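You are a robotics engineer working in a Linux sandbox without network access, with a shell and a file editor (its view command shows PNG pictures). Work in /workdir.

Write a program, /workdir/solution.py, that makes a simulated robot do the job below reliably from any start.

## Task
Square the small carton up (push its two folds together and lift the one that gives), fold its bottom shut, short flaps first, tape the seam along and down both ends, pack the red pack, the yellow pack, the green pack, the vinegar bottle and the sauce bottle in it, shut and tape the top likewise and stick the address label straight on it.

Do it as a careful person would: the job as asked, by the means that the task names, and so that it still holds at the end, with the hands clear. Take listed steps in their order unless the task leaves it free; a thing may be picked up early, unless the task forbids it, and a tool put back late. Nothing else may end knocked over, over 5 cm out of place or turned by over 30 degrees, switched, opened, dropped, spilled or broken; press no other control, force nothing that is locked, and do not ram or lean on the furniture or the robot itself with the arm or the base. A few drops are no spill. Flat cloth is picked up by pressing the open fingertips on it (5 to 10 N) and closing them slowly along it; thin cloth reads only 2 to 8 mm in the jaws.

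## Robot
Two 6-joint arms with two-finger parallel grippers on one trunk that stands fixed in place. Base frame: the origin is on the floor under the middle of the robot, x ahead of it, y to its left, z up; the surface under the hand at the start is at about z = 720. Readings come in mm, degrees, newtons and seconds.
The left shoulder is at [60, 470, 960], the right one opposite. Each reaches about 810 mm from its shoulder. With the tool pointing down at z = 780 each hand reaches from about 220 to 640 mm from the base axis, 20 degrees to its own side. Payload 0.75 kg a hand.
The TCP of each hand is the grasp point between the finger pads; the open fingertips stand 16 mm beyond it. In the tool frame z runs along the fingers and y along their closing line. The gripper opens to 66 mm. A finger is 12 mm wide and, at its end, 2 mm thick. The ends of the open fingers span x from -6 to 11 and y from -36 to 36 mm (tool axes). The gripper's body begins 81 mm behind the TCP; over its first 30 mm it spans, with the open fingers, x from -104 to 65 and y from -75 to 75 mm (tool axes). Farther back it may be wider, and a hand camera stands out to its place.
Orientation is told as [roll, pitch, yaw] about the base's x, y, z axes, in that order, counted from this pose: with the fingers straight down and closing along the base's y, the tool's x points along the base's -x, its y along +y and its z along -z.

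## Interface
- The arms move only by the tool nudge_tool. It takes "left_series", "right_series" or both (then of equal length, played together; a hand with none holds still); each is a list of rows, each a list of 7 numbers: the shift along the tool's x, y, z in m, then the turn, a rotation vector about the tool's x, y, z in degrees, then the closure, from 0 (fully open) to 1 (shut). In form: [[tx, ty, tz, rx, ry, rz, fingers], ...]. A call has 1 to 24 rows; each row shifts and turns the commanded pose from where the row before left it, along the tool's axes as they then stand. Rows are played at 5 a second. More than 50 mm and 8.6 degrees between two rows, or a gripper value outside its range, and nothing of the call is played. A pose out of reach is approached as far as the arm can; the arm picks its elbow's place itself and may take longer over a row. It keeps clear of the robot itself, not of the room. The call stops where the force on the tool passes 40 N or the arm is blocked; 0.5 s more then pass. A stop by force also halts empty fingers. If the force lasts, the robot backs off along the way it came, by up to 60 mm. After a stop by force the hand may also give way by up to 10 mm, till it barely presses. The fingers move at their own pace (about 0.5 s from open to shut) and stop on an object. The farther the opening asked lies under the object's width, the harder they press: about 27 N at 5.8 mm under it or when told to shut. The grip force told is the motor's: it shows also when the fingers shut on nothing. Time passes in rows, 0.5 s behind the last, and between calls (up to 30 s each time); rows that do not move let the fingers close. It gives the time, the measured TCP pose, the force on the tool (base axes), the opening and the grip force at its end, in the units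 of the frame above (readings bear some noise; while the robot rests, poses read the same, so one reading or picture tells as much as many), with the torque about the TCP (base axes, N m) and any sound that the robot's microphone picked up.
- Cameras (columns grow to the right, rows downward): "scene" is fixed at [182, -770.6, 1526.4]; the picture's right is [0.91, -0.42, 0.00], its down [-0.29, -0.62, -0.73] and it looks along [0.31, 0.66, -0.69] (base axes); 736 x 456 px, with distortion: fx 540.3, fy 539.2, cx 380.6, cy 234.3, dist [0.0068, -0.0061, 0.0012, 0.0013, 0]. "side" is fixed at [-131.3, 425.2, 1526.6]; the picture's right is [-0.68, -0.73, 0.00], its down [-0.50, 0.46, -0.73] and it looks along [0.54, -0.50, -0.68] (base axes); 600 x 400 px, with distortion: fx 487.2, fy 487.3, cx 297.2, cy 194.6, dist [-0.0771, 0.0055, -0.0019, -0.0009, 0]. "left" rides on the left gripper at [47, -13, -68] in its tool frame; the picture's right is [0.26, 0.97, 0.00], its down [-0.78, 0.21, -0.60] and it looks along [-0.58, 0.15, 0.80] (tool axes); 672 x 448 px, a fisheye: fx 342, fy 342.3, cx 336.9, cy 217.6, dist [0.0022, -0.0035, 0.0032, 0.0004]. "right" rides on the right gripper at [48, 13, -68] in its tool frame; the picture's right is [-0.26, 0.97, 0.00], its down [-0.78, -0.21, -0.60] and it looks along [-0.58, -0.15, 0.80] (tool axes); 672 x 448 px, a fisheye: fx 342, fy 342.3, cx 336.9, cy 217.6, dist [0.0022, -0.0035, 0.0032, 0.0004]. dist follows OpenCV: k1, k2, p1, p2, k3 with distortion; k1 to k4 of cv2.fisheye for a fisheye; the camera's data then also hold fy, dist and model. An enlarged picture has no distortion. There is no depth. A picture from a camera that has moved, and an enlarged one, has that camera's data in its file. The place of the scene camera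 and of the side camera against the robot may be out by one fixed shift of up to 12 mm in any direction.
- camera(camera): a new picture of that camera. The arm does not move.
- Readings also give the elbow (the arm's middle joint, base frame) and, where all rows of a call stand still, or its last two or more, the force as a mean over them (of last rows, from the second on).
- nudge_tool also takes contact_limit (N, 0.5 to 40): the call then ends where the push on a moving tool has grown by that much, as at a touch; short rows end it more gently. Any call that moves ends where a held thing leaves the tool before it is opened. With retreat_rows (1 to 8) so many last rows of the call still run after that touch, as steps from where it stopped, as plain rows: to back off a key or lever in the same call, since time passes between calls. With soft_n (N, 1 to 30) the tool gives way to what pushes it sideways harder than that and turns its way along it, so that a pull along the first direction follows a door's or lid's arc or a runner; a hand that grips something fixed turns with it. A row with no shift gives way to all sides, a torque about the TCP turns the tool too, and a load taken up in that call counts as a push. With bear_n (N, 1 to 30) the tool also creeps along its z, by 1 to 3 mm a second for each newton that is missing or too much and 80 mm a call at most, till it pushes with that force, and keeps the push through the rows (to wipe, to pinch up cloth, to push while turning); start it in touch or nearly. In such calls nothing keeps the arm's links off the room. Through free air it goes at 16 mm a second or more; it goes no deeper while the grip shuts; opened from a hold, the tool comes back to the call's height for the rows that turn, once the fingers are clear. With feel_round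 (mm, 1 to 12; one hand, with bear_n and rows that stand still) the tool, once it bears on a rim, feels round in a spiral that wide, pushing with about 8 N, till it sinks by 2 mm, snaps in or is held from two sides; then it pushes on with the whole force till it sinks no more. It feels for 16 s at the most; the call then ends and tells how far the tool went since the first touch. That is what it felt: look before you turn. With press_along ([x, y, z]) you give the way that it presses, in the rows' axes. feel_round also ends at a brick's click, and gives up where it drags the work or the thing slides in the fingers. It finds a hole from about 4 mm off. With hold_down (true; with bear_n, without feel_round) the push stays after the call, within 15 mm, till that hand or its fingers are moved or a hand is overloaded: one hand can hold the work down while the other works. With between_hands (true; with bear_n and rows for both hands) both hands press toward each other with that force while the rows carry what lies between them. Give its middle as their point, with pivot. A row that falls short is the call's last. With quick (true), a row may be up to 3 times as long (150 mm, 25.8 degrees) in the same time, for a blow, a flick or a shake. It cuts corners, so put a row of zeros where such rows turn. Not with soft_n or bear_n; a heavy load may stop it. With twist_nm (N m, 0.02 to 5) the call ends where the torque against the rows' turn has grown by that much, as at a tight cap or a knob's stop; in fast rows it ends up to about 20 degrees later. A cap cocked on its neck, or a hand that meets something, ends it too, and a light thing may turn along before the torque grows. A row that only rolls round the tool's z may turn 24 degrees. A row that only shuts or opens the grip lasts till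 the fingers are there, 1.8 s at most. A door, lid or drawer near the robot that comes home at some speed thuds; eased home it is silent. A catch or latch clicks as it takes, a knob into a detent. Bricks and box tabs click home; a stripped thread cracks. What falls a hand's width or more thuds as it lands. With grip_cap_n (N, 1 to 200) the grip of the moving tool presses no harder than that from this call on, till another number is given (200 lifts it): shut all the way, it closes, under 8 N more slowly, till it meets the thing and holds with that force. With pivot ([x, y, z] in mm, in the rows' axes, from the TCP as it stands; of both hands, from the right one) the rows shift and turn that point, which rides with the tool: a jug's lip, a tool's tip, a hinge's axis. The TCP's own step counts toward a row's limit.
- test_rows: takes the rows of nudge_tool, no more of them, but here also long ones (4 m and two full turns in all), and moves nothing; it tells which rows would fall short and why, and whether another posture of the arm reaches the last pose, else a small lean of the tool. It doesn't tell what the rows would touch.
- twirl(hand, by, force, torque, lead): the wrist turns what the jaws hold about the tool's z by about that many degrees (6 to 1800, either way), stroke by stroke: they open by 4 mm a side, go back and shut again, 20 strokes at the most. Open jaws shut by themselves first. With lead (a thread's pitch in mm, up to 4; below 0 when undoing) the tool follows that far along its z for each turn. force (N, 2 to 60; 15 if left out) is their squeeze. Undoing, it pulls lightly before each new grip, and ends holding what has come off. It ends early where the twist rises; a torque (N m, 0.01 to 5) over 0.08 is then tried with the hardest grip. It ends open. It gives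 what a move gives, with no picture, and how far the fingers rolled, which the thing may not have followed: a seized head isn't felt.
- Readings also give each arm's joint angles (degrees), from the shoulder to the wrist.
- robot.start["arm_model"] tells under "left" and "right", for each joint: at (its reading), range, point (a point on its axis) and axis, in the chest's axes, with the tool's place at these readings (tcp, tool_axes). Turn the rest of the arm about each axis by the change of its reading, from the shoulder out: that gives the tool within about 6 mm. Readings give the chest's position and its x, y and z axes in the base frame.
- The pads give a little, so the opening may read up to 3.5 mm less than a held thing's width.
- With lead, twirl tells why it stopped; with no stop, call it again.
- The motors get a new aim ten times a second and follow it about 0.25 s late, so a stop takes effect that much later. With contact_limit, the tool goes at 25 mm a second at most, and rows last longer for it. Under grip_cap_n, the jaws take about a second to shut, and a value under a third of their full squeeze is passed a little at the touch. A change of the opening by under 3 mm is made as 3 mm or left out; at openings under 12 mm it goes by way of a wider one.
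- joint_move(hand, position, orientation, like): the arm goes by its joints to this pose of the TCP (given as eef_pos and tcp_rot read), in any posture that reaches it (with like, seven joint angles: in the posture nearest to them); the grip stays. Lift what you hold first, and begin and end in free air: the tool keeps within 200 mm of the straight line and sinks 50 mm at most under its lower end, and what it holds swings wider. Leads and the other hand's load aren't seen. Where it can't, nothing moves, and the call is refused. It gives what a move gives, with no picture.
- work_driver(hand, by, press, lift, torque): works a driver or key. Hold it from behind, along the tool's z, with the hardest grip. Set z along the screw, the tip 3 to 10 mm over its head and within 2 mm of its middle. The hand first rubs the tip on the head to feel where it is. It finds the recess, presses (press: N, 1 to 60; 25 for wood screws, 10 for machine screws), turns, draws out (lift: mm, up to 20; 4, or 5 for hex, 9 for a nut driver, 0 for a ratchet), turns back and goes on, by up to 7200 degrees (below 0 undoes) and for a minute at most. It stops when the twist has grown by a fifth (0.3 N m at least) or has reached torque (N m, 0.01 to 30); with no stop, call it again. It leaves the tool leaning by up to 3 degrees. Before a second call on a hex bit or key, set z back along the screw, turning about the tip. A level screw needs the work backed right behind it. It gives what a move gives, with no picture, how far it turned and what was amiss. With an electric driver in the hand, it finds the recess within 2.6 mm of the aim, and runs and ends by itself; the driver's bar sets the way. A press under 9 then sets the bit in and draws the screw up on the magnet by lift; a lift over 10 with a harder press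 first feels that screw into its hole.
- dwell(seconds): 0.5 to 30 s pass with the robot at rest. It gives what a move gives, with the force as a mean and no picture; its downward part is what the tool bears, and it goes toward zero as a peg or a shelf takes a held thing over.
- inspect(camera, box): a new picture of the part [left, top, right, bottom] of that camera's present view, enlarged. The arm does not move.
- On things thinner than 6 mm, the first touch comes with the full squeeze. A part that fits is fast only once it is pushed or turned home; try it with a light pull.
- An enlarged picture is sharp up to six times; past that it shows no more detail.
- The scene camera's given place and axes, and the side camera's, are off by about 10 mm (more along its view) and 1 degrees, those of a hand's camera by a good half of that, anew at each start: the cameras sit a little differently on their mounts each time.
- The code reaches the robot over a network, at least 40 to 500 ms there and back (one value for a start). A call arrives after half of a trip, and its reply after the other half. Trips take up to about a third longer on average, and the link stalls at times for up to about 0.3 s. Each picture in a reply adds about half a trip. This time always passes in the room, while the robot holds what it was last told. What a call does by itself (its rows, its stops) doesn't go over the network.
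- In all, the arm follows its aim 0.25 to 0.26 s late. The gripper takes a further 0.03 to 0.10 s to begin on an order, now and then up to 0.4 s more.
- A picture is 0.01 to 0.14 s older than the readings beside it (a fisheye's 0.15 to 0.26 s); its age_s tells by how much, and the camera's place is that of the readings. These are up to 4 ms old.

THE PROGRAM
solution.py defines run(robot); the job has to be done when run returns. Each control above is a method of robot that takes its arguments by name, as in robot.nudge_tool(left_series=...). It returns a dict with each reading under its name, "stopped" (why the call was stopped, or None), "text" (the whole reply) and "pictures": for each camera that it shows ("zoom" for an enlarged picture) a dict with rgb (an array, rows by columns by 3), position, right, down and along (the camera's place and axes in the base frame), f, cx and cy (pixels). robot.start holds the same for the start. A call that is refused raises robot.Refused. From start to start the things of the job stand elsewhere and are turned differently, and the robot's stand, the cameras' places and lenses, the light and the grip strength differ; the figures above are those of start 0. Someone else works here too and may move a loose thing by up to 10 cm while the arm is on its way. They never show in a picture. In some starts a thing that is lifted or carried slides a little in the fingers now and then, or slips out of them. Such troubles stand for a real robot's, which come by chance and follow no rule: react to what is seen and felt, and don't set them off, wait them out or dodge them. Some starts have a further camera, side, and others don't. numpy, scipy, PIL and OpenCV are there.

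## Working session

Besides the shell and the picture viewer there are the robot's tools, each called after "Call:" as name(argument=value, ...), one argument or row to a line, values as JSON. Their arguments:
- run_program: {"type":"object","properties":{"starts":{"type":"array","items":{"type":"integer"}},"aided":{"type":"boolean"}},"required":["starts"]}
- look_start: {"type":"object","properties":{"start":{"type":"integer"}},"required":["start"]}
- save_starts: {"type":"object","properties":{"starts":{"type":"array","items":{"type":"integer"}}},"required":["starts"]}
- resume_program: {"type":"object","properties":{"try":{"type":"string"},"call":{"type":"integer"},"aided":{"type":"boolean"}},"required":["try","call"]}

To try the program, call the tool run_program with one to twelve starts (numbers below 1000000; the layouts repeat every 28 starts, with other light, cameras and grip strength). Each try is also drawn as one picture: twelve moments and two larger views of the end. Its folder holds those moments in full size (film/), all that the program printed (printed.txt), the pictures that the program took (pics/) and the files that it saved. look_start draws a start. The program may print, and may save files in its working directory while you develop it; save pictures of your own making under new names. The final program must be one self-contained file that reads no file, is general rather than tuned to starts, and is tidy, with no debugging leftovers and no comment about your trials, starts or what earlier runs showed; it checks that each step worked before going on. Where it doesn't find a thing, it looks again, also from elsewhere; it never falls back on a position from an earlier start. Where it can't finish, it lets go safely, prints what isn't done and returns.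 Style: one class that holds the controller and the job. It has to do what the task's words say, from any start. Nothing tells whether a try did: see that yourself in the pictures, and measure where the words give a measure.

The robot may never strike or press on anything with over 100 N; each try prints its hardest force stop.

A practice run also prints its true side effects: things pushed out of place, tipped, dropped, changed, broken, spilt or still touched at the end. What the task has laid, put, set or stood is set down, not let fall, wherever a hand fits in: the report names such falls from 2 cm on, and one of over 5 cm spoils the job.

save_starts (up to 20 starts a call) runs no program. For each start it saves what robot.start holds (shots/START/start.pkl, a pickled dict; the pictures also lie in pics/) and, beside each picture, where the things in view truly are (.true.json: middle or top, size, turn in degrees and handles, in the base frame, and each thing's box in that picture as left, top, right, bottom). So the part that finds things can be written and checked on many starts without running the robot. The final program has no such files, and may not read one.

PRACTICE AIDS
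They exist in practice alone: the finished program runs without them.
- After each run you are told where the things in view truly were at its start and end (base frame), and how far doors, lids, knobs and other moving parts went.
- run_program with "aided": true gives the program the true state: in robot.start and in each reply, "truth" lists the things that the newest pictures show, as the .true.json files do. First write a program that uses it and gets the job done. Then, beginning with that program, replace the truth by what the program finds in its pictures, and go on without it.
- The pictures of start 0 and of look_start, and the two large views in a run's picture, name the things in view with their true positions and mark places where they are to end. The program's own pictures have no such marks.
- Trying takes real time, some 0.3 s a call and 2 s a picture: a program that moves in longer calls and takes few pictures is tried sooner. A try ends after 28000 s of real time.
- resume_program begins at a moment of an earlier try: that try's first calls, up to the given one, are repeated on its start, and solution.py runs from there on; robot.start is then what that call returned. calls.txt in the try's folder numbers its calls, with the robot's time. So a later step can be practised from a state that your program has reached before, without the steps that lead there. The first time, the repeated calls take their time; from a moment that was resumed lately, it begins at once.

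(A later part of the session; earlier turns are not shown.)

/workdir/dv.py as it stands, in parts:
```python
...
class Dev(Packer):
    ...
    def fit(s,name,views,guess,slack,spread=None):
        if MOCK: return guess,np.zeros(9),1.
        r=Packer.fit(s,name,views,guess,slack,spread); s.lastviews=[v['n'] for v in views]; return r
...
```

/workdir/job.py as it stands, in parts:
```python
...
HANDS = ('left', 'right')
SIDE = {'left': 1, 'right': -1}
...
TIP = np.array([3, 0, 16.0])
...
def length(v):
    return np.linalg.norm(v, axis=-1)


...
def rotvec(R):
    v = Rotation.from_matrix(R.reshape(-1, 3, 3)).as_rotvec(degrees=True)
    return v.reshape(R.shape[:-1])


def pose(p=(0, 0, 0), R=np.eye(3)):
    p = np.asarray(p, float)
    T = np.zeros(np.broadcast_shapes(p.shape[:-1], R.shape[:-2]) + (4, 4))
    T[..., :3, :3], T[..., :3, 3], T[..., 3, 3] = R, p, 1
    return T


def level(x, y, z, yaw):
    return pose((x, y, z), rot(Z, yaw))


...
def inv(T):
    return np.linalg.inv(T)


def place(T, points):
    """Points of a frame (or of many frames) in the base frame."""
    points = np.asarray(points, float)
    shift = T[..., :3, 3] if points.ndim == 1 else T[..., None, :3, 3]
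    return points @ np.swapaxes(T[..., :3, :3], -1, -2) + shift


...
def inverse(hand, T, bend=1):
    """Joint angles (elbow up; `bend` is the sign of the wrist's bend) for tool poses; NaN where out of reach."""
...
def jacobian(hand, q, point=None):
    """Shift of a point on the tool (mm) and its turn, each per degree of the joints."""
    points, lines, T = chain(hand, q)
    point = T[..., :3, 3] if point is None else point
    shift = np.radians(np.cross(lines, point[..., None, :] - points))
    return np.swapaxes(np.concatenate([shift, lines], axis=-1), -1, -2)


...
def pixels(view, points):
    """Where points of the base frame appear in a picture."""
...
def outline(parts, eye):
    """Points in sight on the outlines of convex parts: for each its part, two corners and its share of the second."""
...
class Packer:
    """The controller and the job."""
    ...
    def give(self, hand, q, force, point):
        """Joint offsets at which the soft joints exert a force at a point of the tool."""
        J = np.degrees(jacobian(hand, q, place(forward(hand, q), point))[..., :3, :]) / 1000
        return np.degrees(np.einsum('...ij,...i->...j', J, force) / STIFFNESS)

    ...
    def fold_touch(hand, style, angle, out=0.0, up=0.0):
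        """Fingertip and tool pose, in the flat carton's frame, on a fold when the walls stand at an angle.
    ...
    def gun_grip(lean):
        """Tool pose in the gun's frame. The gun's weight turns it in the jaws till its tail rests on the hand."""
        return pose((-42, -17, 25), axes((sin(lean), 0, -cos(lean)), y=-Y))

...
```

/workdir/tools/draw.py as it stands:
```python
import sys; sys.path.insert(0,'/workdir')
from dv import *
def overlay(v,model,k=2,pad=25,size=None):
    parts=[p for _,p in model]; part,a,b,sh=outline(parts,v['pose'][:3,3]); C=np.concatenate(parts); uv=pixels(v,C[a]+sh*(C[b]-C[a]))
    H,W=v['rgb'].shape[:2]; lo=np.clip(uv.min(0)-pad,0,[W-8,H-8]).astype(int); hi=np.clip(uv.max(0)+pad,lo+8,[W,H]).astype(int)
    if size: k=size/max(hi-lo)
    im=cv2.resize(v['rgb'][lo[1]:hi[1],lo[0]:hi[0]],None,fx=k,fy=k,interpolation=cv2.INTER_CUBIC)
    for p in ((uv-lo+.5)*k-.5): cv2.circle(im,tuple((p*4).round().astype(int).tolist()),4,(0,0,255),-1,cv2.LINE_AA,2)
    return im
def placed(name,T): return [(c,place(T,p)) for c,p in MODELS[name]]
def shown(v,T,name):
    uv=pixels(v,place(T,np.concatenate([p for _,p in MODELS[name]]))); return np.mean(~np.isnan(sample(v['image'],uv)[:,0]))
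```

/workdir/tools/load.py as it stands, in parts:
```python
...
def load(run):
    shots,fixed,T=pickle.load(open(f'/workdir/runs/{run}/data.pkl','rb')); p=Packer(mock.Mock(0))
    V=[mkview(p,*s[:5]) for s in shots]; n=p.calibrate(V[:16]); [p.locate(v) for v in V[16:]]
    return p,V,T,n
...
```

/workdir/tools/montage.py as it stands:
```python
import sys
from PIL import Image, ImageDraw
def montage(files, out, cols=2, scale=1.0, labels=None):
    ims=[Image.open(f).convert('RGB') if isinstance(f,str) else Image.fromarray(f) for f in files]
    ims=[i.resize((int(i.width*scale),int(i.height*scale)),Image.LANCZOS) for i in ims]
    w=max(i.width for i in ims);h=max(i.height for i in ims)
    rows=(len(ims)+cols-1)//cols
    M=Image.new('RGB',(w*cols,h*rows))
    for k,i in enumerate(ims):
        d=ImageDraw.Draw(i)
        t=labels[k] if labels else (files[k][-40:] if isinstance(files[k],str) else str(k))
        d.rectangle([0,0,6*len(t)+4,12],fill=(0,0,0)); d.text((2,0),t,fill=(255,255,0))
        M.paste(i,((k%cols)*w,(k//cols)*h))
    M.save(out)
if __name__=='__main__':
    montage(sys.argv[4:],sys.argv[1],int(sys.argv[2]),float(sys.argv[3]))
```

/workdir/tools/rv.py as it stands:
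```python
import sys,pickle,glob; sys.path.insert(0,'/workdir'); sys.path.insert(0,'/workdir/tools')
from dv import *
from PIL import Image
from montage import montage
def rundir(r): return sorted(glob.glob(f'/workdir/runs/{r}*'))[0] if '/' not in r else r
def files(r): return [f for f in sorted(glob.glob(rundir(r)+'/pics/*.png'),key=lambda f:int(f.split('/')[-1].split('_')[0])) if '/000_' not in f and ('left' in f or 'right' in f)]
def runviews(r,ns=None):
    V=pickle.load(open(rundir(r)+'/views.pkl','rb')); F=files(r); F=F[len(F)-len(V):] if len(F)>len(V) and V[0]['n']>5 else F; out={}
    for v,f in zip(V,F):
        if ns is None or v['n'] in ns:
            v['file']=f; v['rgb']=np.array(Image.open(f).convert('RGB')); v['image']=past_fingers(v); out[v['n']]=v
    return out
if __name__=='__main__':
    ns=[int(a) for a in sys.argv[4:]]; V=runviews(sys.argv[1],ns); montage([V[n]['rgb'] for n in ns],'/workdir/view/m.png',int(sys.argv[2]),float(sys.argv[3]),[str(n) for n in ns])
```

View /workdir/view/m.png

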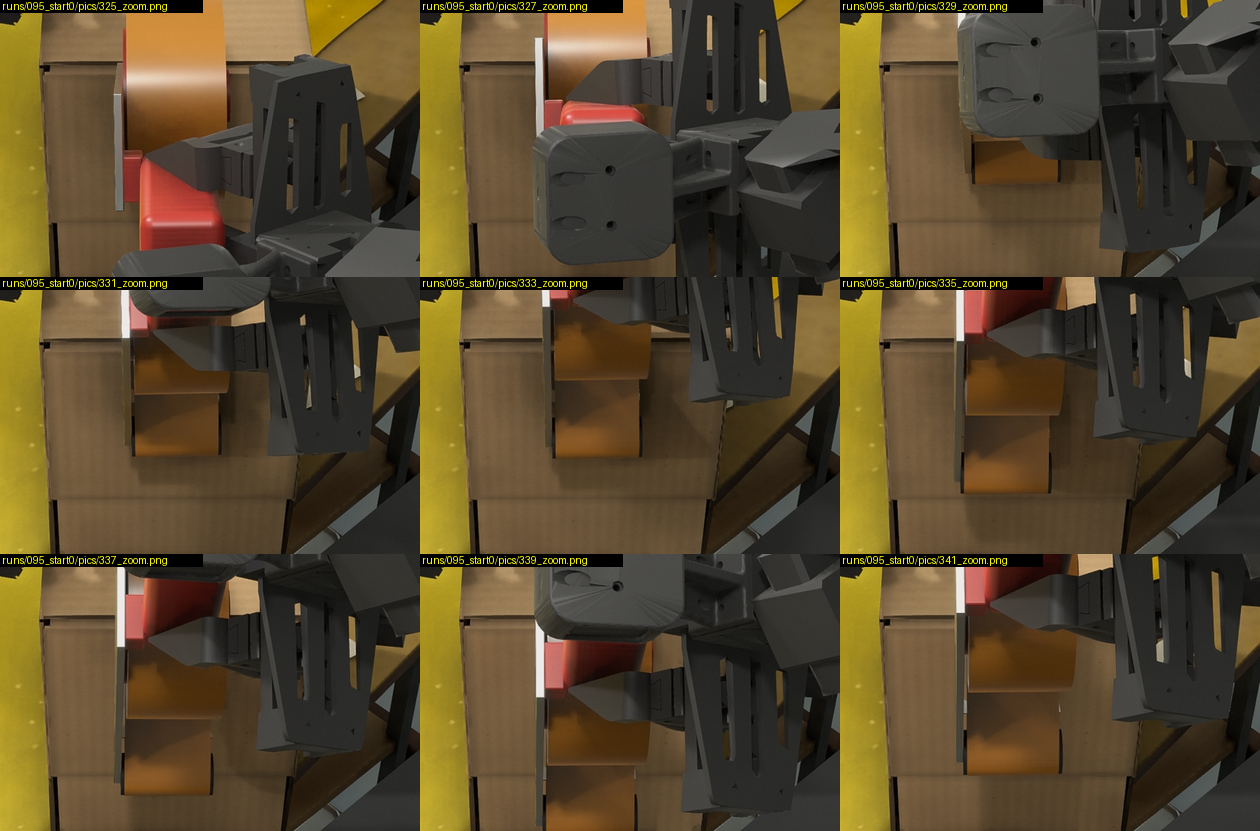

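```bash
cd /workdir; for s in 0 3 12; do grep -B1 -A9 ' touch ' runs/093_start$s/log.txt | cut -c1-170; echo; done; python3 - <<'E'
import pickle
from dv import *
for s in (0,3,12,7):
    V=pickle.load(open(f'runs/093_start{s}/views.pkl','rb'))
    k=[i for i,v in enumerate(V) if v['step']==1 and 'flat carton' in v['things']]
    for v in [V[i] for i in k][-(2 if s!=7 else 4):][:2]: print(s,v['n'],v['hand'],v['joints'].round(),place(inv(v['things']['flat carton'])@v['tool'],TIP).round())
E
```

```text
   saw flat carton [78, 79] 0.45 at [ 363 -145  719] -90 moved [ 4.3 -0.7  1.8] -0.2 err [ 5.  -5.2 -0.8] -0.3
      94 touch l e[-0.8 -0.4  1. ] F[-7 -4  1] r e[-2.   0.4  0.8] F[ 2 -3  0] | lw:2 c[358, -67, 722] -90 0
      95 2 l e[-0.2  0.   0.5] F[-13  -4   4] r e[-1.7  1.2  0.8] F[ 9 -1  2] | lw:2 c[358, -67, 722] -90 0
      97 8 l e[-0.2  1.   0.1] F[-22  -1   7] r e[-1.7 -2.2 -0.3] F[18  4 -2] | lw:8 c[358, -68, 722] -90 0
      98 15 l e[-1.6  3.1  0.1] F[-27  -6   6] r e[-3.3 -2.3 -0.1] F[18  3  0] | lw:15 c[359, -70, 722] -91 0
      99 24 l e[-4.   5.9  0.2] F[-26  -4   6] r e[-5.8 -2.7  2.2] F[16 -1  2] | lw:25 c[361, -76, 722] -91 0
      100 34 l e[-4.   7.8 -0.7] F[-16  -1   9] r e[-7.1  1.8  4.4] F[8 0 0] | lw:36 c[363, -89, 723] -91 0
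      101 46 l e[-1.7  2.1 -1.3] F[-3  4 -3] r e[-5.   1.8  3.7] F[6 0 0] | lw:49 c[359, -113, 723] -90 1
      102 60 l e[-7.   7.  -2.1] F[ 0  5 -5] r e[-2.5  1.8  2. ] F[ 3  0 -1] | lw:58 c[364, -136, 727] -90 2
      103 74 l e[-6.7  5.5 -2.5] F[-7  0  3] r e[0.2 2.6 2.7] F[ 3  0 -2] | lw:71 c[364, -169, 728] -89 3
      104 88 l e[-3.6  2.2 -2.5] F[-6 -3  0] r e[-0.2  3.2  3.9] F[ 3 -2  0] | lw:87 c[361, -208, 729] -88 2

   saw flat carton [64, 65] 0.34 at [417 -75 717] -94 moved [ 4.3 -1.1 -0.2] -0.2 err [ 2.1 -1.9 -2.6] -0.2
      80 touch l e[-1.  -0.6  0.7] F[-6 -5  2] r e[ 0.2 -0.8  0.9] F[ 5 -4  3] | lw:2 rw:2 c[420, 0, 722] -93 0
      81 2 l e[-0.7 -0.1  0.6] F[-11  -2   3] r e[-0.1 -0.2  1. ] F[13 -4  1] | lw:2 rw:2 c[420, 0, 722] -93 0
      83 8 l e[-0.8  0.7  0.5] F[-21  -6   5] r e[ 0.4 -2.9 -0.9] F[15  3 -3] | lw:4 rw:4 c[420, -1, 725] -94 2
      84 15 l e[-3.7  1.9  0.6] F[-23  -7   6] r e[-2.5 -2.7 -1.9] F[16  2 -2] | lw:14 rw:14 c[421, -2, 722] -94 0
      85 24 l e[-5.1  6.   0.2] F[-22  -6   4] r e[-5.5 -0.5  3. ] F[12  3  1] | lw:25 rw:25 c[424, -9, 722] -94 0
      86 34 l e[-5.5  7.3 -0.2] F[-14   0   2] r e[-6.7  1.   5.2] F[ 9 -1  0] | lw:36 rw:36 c[424, -22, 723] -94 0
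      87 46 l e[-5.6  5.  -0.8] F[-5  7 -1] r e[-6.2 -1.3  3.6] F[ 4  0 -1] | lw:48 rw:48 c[420, -42, 723] -94 1
      88 60 l e[-4.9  2.1 -1.1] F[-2  4 -4] r e[-3.8  0.6  1.5] F[ 4  0 -2] | lw:62 rw:62 c[416, -72, 725] -93 2
      89 74 l e[-3.6  0.6 -0.8] F[-2  2  0] r e[-0.4  0.1  1.9] F[ 4  0 -3] | lw:75 rw:75 c[412, -106, 727] -93 2
      90 88 l e[-3.3  1.8 -1.5] F[-6 -4  0] r e[-0.2  1.3  0.8] F[ 4 -4  0] | lw:90 rw:90 c[411, -142, 728] -93 3

   saw flat carton [64, 65] 0.36 at [ 354 -183  720] -83 moved [ 3.2 -4.  -0.8] -0.3 err [ 3.9 -0.9 -0.4] -0.1
      80 touch l e[-0.4 -3.2  0.2] F[-8 -3  2] r e[-1.   1.   1.2] F[ 1 -2  1] | lw:2 rw:2 c[341, -110, 722] -83 0
      81 2 l e[ 1.  -2.6  0.1] F[-9  1  6] r e[-0.5  2.9  1.3] F[11  0  0] | lw:2 rw:2 c[342, -111, 722] -82 0
      83 8 l e[ 0.3 -2.  -0. ] F[-33  -3   7] r e[-1.2 -1.2  0.3] F[23  2  0] | lw:8 rw:8 c[341, -112, 722] -83 0
      84 15 l e[-1.2 -0.7  0.2] F[-34  -4   9] r e[-3.1 -1.8  1.6] F[22  1  3] | lw:15 rw:15 c[342, -114, 722] -83 0
      85 24 l e[-3.   2.5 -0. ] F[-28  -3   7] r e[-5.8  0.5  3.5] F[18 -2  3] | lw:25 rw:25 c[345, -119, 722] -83 0
      86 34 l e[-2.2  3.9 -0.5] F[-18  -1   1] r e[-5.3  2.   4.1] F[8 1 1] | lw:36 rw:36 c[349, -134, 723] -83 0
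      87 46 l e[-0.5 -1.9 -0.9] F[-12  -2   0] r e[-3.9  1.8  5.1] F[5 1 0] | lw:49 rw:49 c[347, -157, 724] -82 1
      88 60 l e[-3.3 -1.4 -1.9] F[ 2  2 -3] r e[-0.8  0.9  2.9] F[ 4  0 -2] | lw:60 rw:60 c[349, -182, 726] -83 1
      89 74 l e[-6.8  3.3 -2.5] F[-8 -2  3] r e[0.9 2.3 2.9] F[ 2  1 -2] | lw:71 rw:71 c[355, -211, 728] -84 1
      90 88 l e[-3.8  0.5 -3.5] F[-6 -2  1] r e[0.3 1.9 3.6] F[ 2 -1 -1] | lw:87 rw:87 c[358, -249, 728] -83 2

0 78 left [ 46.  44.  72.  31.  72. -21.] [-181.  -26.   97.]
0 79 right [ 22.  12. 125.  15.  40.  11.] [162.   0.  94.]
3 64 left [ 37.  42.  76.  29.  76. -33.] [-180.  -51.   98.]
3 65 right [  33.   18.  115.   13.   42. -153.] [161. -25.  95.]
12 64 left [ 54.  40.  78.  34.  62. -10.] [-181.  -51.   98.]
12 65 right [ 17.   9. 129.  15.  42.  -1.] [161. -24.  95.]
7 159 left [ 40.  30.  99.  38.  52. -13.] [-183.   19.   97.]
7 160 right [26. 44. 67. 11. 69. -4.] [161.  46.  96.]
```

```bash
cd /workdir; cat > tools/ingun.py <<'E'
from rv import *
from draw import overlay,placed
ims=[];L=[]
p=Packer.__new__(Packer)
for r in sys.argv[1:]:
    V=runviews(r)
    for n,v in V.items():
        if v['taken'].get('right',[0])[0]=='gun' and v['hand']=='right':
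            g=v['taken']['right'][2]; T,_,sup=p.fit('gun',[v],v['tool']@inv(g),0,(4,1.5,4,1,4,.7))
            D=inv(p.gun_grip(52)); E=inv(D)@inv(v['tool'])@T
            print(r,n,'%.2f'%sup,E[:3,3],rotvec(E[:3,:3]),'roller',place(E,ROLLER)-ROLLER)
            ims.append(overlay(v,placed('gun',T),size=500,pad=40)); L.append(f'{r} {n}')
montage(ims,'/workdir/view/m.png',2,1,L)
E
cd tools; python3 ingun.py 093_start12 093_start0
```

```text
093_start12 247 0.33 [0.7 1.5 2. ] [-0.3 -3.9  0.4] roller [-1.2  2.7 11.7]
093_start12 265 0.23 [-2.2  1.9 -3. ] [-0.6  0.4  0.5] roller [-1.5  3.4 -3.5]
093_start0 233 0.25 [-1.3  0.6  1. ] [-0.2  0.7  0.4] roller [-0.6  1.6 -0.6]
093_start0 253 0.13 [-2.8  1.1 -0.8] [-0.4  0.1  0.4] roller [-2.4  2.4 -0.6]
```

View /workdir/view/m.png

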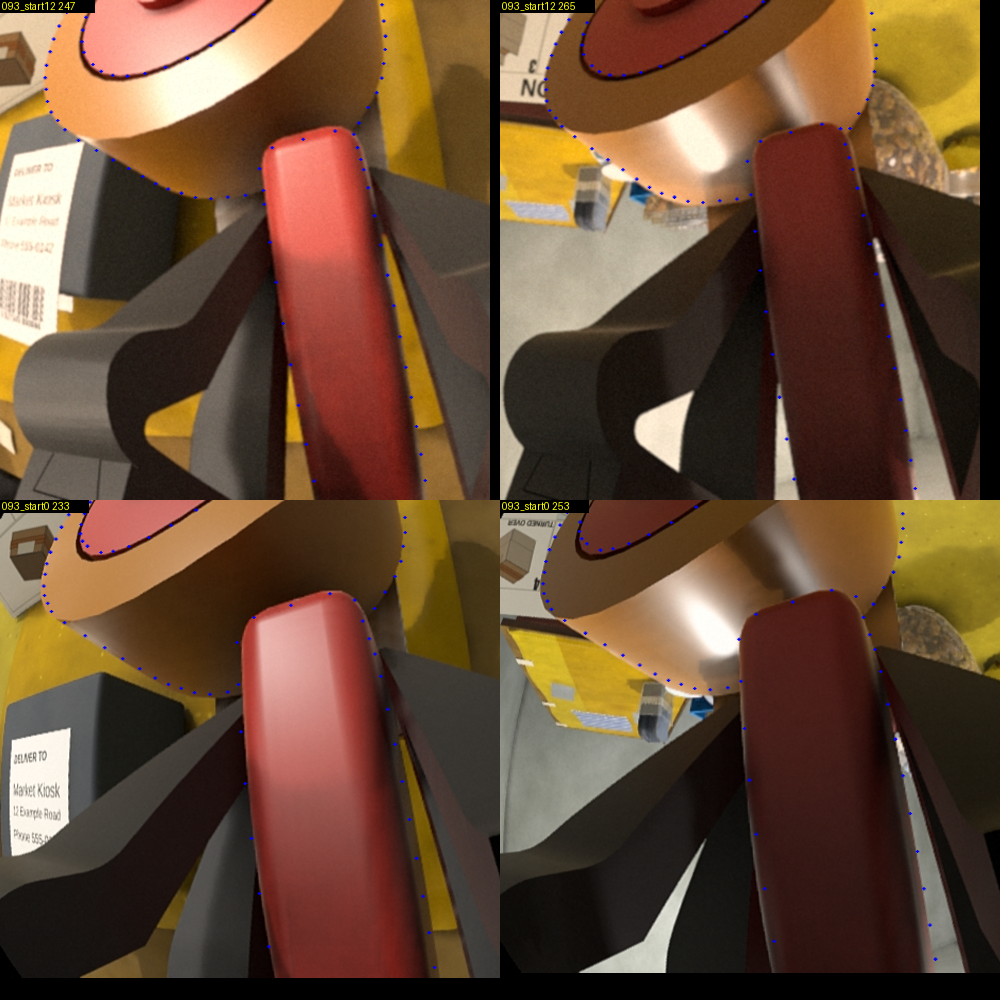

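```bash
cd /workdir; cat > tools/ingoods.py <<'E'
from rv import *
from draw import overlay,placed
ims=[];L=[]
p=Packer.__new__(Packer)
for r in sys.argv[1:]:
    V=runviews(r)
    for n,v in V.items():
        h=v['hand']
        if h in v['taken'] and v['taken'][h][0]!='gun':
            name,_,g=v['taken'][h]; T0=v['tool']@inv(g); T,_,sup=p.fit(name,[v],T0,0,(4,1,4,.5,4,.5))
            E=inv(T0)@T; t=v['truth'].get(name)
            print(r,n,h,name,'%.2f'%sup,E[:3,3],rotvec(E[:3,:3]),'true',place(inv(T0),t['centre'])-SHAPES[name][1] if t else '',t and t['tilt'])
            im=v['rgb'].copy()
            for TT,c in((T0,(255,0,255)),(T,(0,0,255))):
                parts=[q for _,q in placed(name,TT)]; part,a,b,sh=outline(parts,v['pose'][:3,3]); C=np.concatenate(parts)
                for u in pixels(v,C[a]+sh*(C[b]-C[a])): cv2.circle(im,tuple(u.round().astype(int).tolist()),1,c,-1)
            ims.append(im[60:400,130:560]); L.append(f'{r} {n}')
montage(ims[:6],'/workdir/view/m.png',3,1,L)
E
cd tools; python3 ingoods.py 093_start12; grep -A60 '== 6' ../runs/093_start12/log.txt | grep -v '^      ' | cut -c1-150 | head -40
```

```text
093_start12 390 left red pack 0.14 [-0.2 -0.  -0.4] [-0.  -0.1 -0. ] true [ 1.1 -0.4 -1. ] 0
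093_start12 429 right red pack 0.20 [-0.   0.6  1.1] [-0.2 -0.   0. ] true [0.8 1.7 1.1] 9
093_start12 458 left yellow pack 0.15 [-0.1 -0.3  0.8] [ 0.1 -0.5 -0. ] true [1.2 0.4 1. ] 0
093_start12 489 right yellow pack 0.07 [-0.  -0.1 -0.3] [ 0.   0.1 -0. ] true [ 3.1  1.5 -3.6] 3
093_start12 518 left green pack 0.16 [-0.3  0.  -0.4] [-0.  -0.4  0. ] true [0.7 2.  1.8] 1
093_start12 552 right green pack 0.12 [-0.  -0.2 -0.7] [ 0.1  0.2 -0. ] true [ 1.2  1.4 -3.3] 10
093_start12 581 left vinegar bottle 0.16 [0.6 0.  0.1] [-0.   0.6 -0. ] true [ 0.9 -1.  -0.5] 0
== 6 packing the red pack call 374 t 642 cpu 77
red pack relay [250.  60.] -90
   saw red pack [378] 0.44 at [283 213 725] 119 moved [ 0.7 -1.3 -0.7] 0.1 err [-1.9  0.3 -0.8] 0.3
   inhand 390 3.0
   saw red pack [407] 0.37 at [251  58 720] -90 moved [ 0.6 -1.6 -0.1] -0.3 err [ 0.6 -0.6 -0.1] 0.7
   saw box [419] 0.27 at [ 369 -128  791] -42 moved [-0.4  0.9 -0.6] -0.3 err [0.8 2.7 0.6] 0.5 sh 1 [-3 -1 -1 -1 90 90 90 90] | btf:1 fbf:90 ftf:1 lb
   inhand 429 3.0
   packed red pack 440 0.39 [ -1.4 -13.4  -0.4] true [-49.6  -7.3  -7.6] 0
== 7 packing the yellow pack call 441 t 741 cpu 78
yellow pack relay [250.  60.] -90
   saw yellow pack [446] 0.43 at [345 255 727] -58 moved [-1.4  1.8 -0.2] 0.5 err [-3.5  3.   0.6] 0.2
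   inhand 458 3.0
   saw yellow pack [470] 0.31 at [251  60 720] -90 moved [ 0.7  0.4 -0.1] -0.1 err [ 0.7  1.4 -0.1] 0.9
   saw box [481] 0.28 at [ 369 -129  790] -42 moved [ 0.2 -0.3 -0.2] 0.0 err [1.  2.4 0.4] 0.5 sh 1 [-2 -1 -1 -1 90 90 90 90] | btf:1 fbf:90 ftf:1 lbf
   inhand 489 3.0
   packed yellow pack 500 0.33 [-0.2 -0.7 -0.1] true [  0.2  -9.6 -10.4] 0
== 8 packing the green pack call 501 t 828 cpu 80
green pack relay [250.  60.] -90
   saw green pack [505] 0.42 at [410 294 725] 125 moved [ 0.9  0.8 -0. ] -0.1 err [-1.8  1.6 -1.3] -0.0
   inhand 518 3.0
   saw green pack [533] 0.31 at [252  59 720] -90 moved [ 1.7 -0.7 -0.1] -0.1 err [ 0.7  1.3 -0.1] 0.9
   saw box [544] 0.26 at [ 369 -129  790] -42 moved [-0.2  0.1 -0.4] 0.0 err [0.8 2.5 0.1] 0.5 sh 1 [-2 -1 -1 -1 90 90 90 90] | btf:1 fbf:90 ftf:1 lbf
   inhand 552 3.0
   packed green pack 563 0.13 [-1.2 11.1  0.2] true [53.7 -5.  -7.1] 0
== 9 packing the vinegar bottle call 564 t 920 cpu 81
vinegar bottle relay [250.  80.] 0
   saw vinegar bottle [568] 0.20 at [358 150 727] -150 moved [0.1 1.  0.3] 0.0 err [-1.6  2.3  1.1] 0.0
   inhand 581 20.4
   MISS vinegar bottle [594] 0.14 at [251  80 720] -90 moved [ 0.8 -0.2  0. ] 0.0 err [-0.2  0.8  0. ] 0.0
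   at call 594 in confirm < hover < pick < pack < <lambda>
GIVEN UP packing the vinegar bottle the vinegar bottle is not where it was
FAILED packing the vinegar bottle
```

View /workdir/view/m.png

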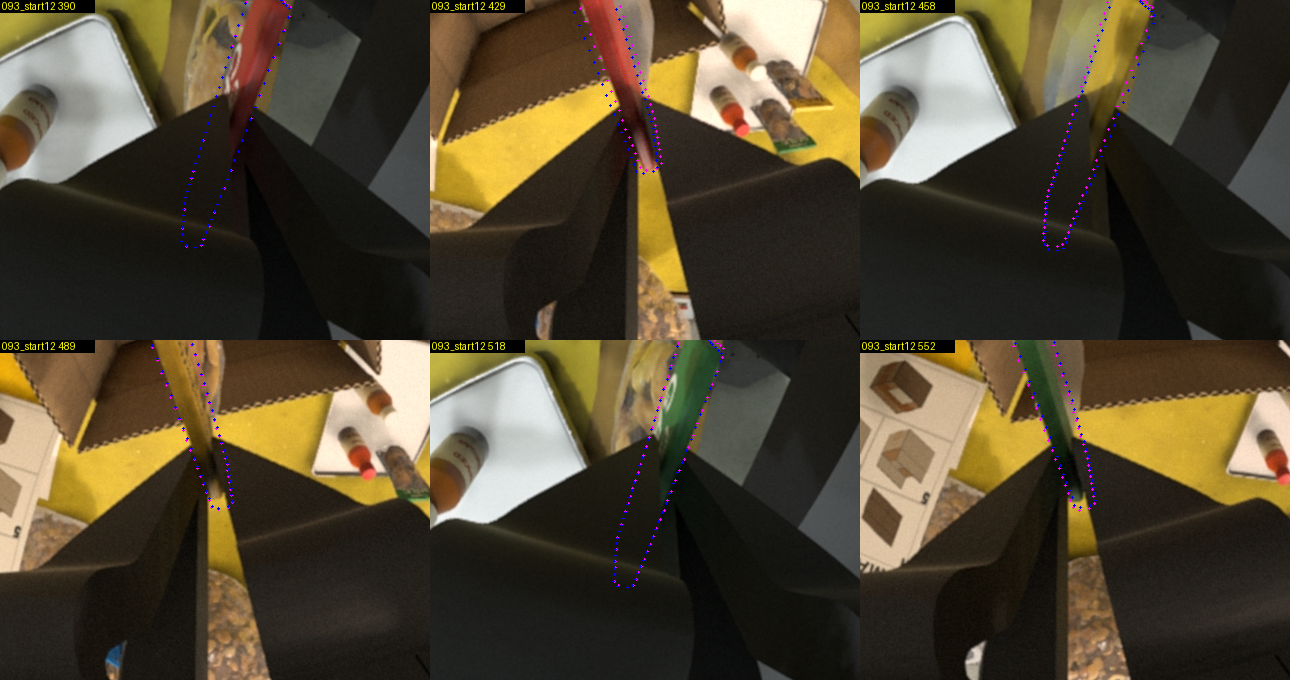

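```bash
cd /workdir; cat > tools/falsesup.py <<'E'
from rv import *
import re,collections
p=Packer.__new__(Packer); rng=np.random.default_rng(0); R=collections.defaultdict(lambda:([],[]))
for r in sys.argv[1:]:
    V=runviews(r)
    for line in open(rundir(r)+'/log.txt'):
        m=re.match(r'   (saw|MISS) (.*) \[([\d, ]*)\] ([\d.]+) at',line)
        if not m or 'moved' not in line: continue
        name=m[2]; ns=[int(a) for a in m[3].split(',')]
        if any(n not in V for n in ns): continue
        vs=[V[n] for n in ns]; v=vs[-1]
        if name not in v['things']: continue
        T0=v['things'][name]; p.flaps,p.shear=v['flaps'],v['shear']; T0,_,sup=p.fit(name,vs,T0,5); key=(name if name not in PACKS else 'pack',len(vs))
        R[key][0].append(sup)
        for k in range(6):
            a=rng.uniform(0,360); d=rng.uniform(15,100); G=pose(T0[:3,3]+d*np.array([cos(a),sin(a),0]),rot(Z,rng.uniform(-10,10))@T0[:3,:3])
            T,_,s=p.fit(name,vs,G,5)
            if gap(T,T0)[0]>6: R[key][1].append(s)
for k,(a,b) in sorted(R.items()): print(k,'true',np.sort(a).round(2)[:8].tolist(),len(a),'false',np.sort(b).round(2)[::-1][:8].tolist(),len(b))
E
cd tools; time python3 falsesup.py 093_start12 093_start0 093_start3 093_start7
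```

```text
('box', 1) true [0.26, 0.27, 0.28, 0.34, 0.37] 5 false [0.16, 0.14, 0.13, 0.13, 0.12, 0.12, 0.12, 0.12] 28
('box', 2) true [0.17, 0.2, 0.2, 0.21, 0.22, 0.23, 0.24, 0.24] 22 false [0.23, 0.21, 0.21, 0.2, 0.2, 0.2, 0.19, 0.19] 127
('flat carton', 2) true [0.32, 0.34, 0.35, 0.36, 0.37, 0.39, 0.4, 0.41] 21 false [0.36, 0.32, 0.31, 0.31, 0.31, 0.3, 0.3, 0.3] 111
('gun', 1) true [0.17, 0.24, 0.27] 3 false [0.09, 0.08, 0.06, 0.05, 0.05, 0.04, 0.03, 0.03] 15
('pack', 1) true [0.31, 0.31, 0.37, 0.42, 0.43, 0.44] 6 false [0.29, 0.28, 0.14, 0.14, 0.08, 0.06, 0.05, 0.05] 35
('vinegar bottle', 1) true [0.14, 0.2] 2 false [0.06, 0.06, 0.06, 0.05, 0.03, 0.03, 0.02, 0.02] 12
real	0m58.724s
user	1m26.511s
sys	0m0.579s
```

```bash
cd /workdir; python3 - <<'E'
import pickle
from dv import *
p=Packer.__new__(Packer)
for s,F,off in ((0,level(363,-145,719,-90),0),(3,level(417,-75,717,-94),-25),(12,level(354,-183,720,-83),-25),(7,level(403,-75,719,-62),45)):
    out=[]
    for h in HANDS:
        tip,T=p.fold_touch(h,(off,150,1),8); q=inverse(h,F@T); f=SIDE[h]*F[:3,0]
        out.append(50/length(jacobian(h,q)[:3]@p.give(h,q,f,tip)))
    print(s,out)
E
```

```text
0 [np.float64(18.873482426875928), np.float64(34.48853134895947)]
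3 [np.float64(17.945490017166332), np.float64(28.88625731302284)]
12 [np.float64(24.51313880054461), np.float64(37.672513132224424)]
7 [np.float64(33.52190712720569), np.float64(12.561700197853236)]
```

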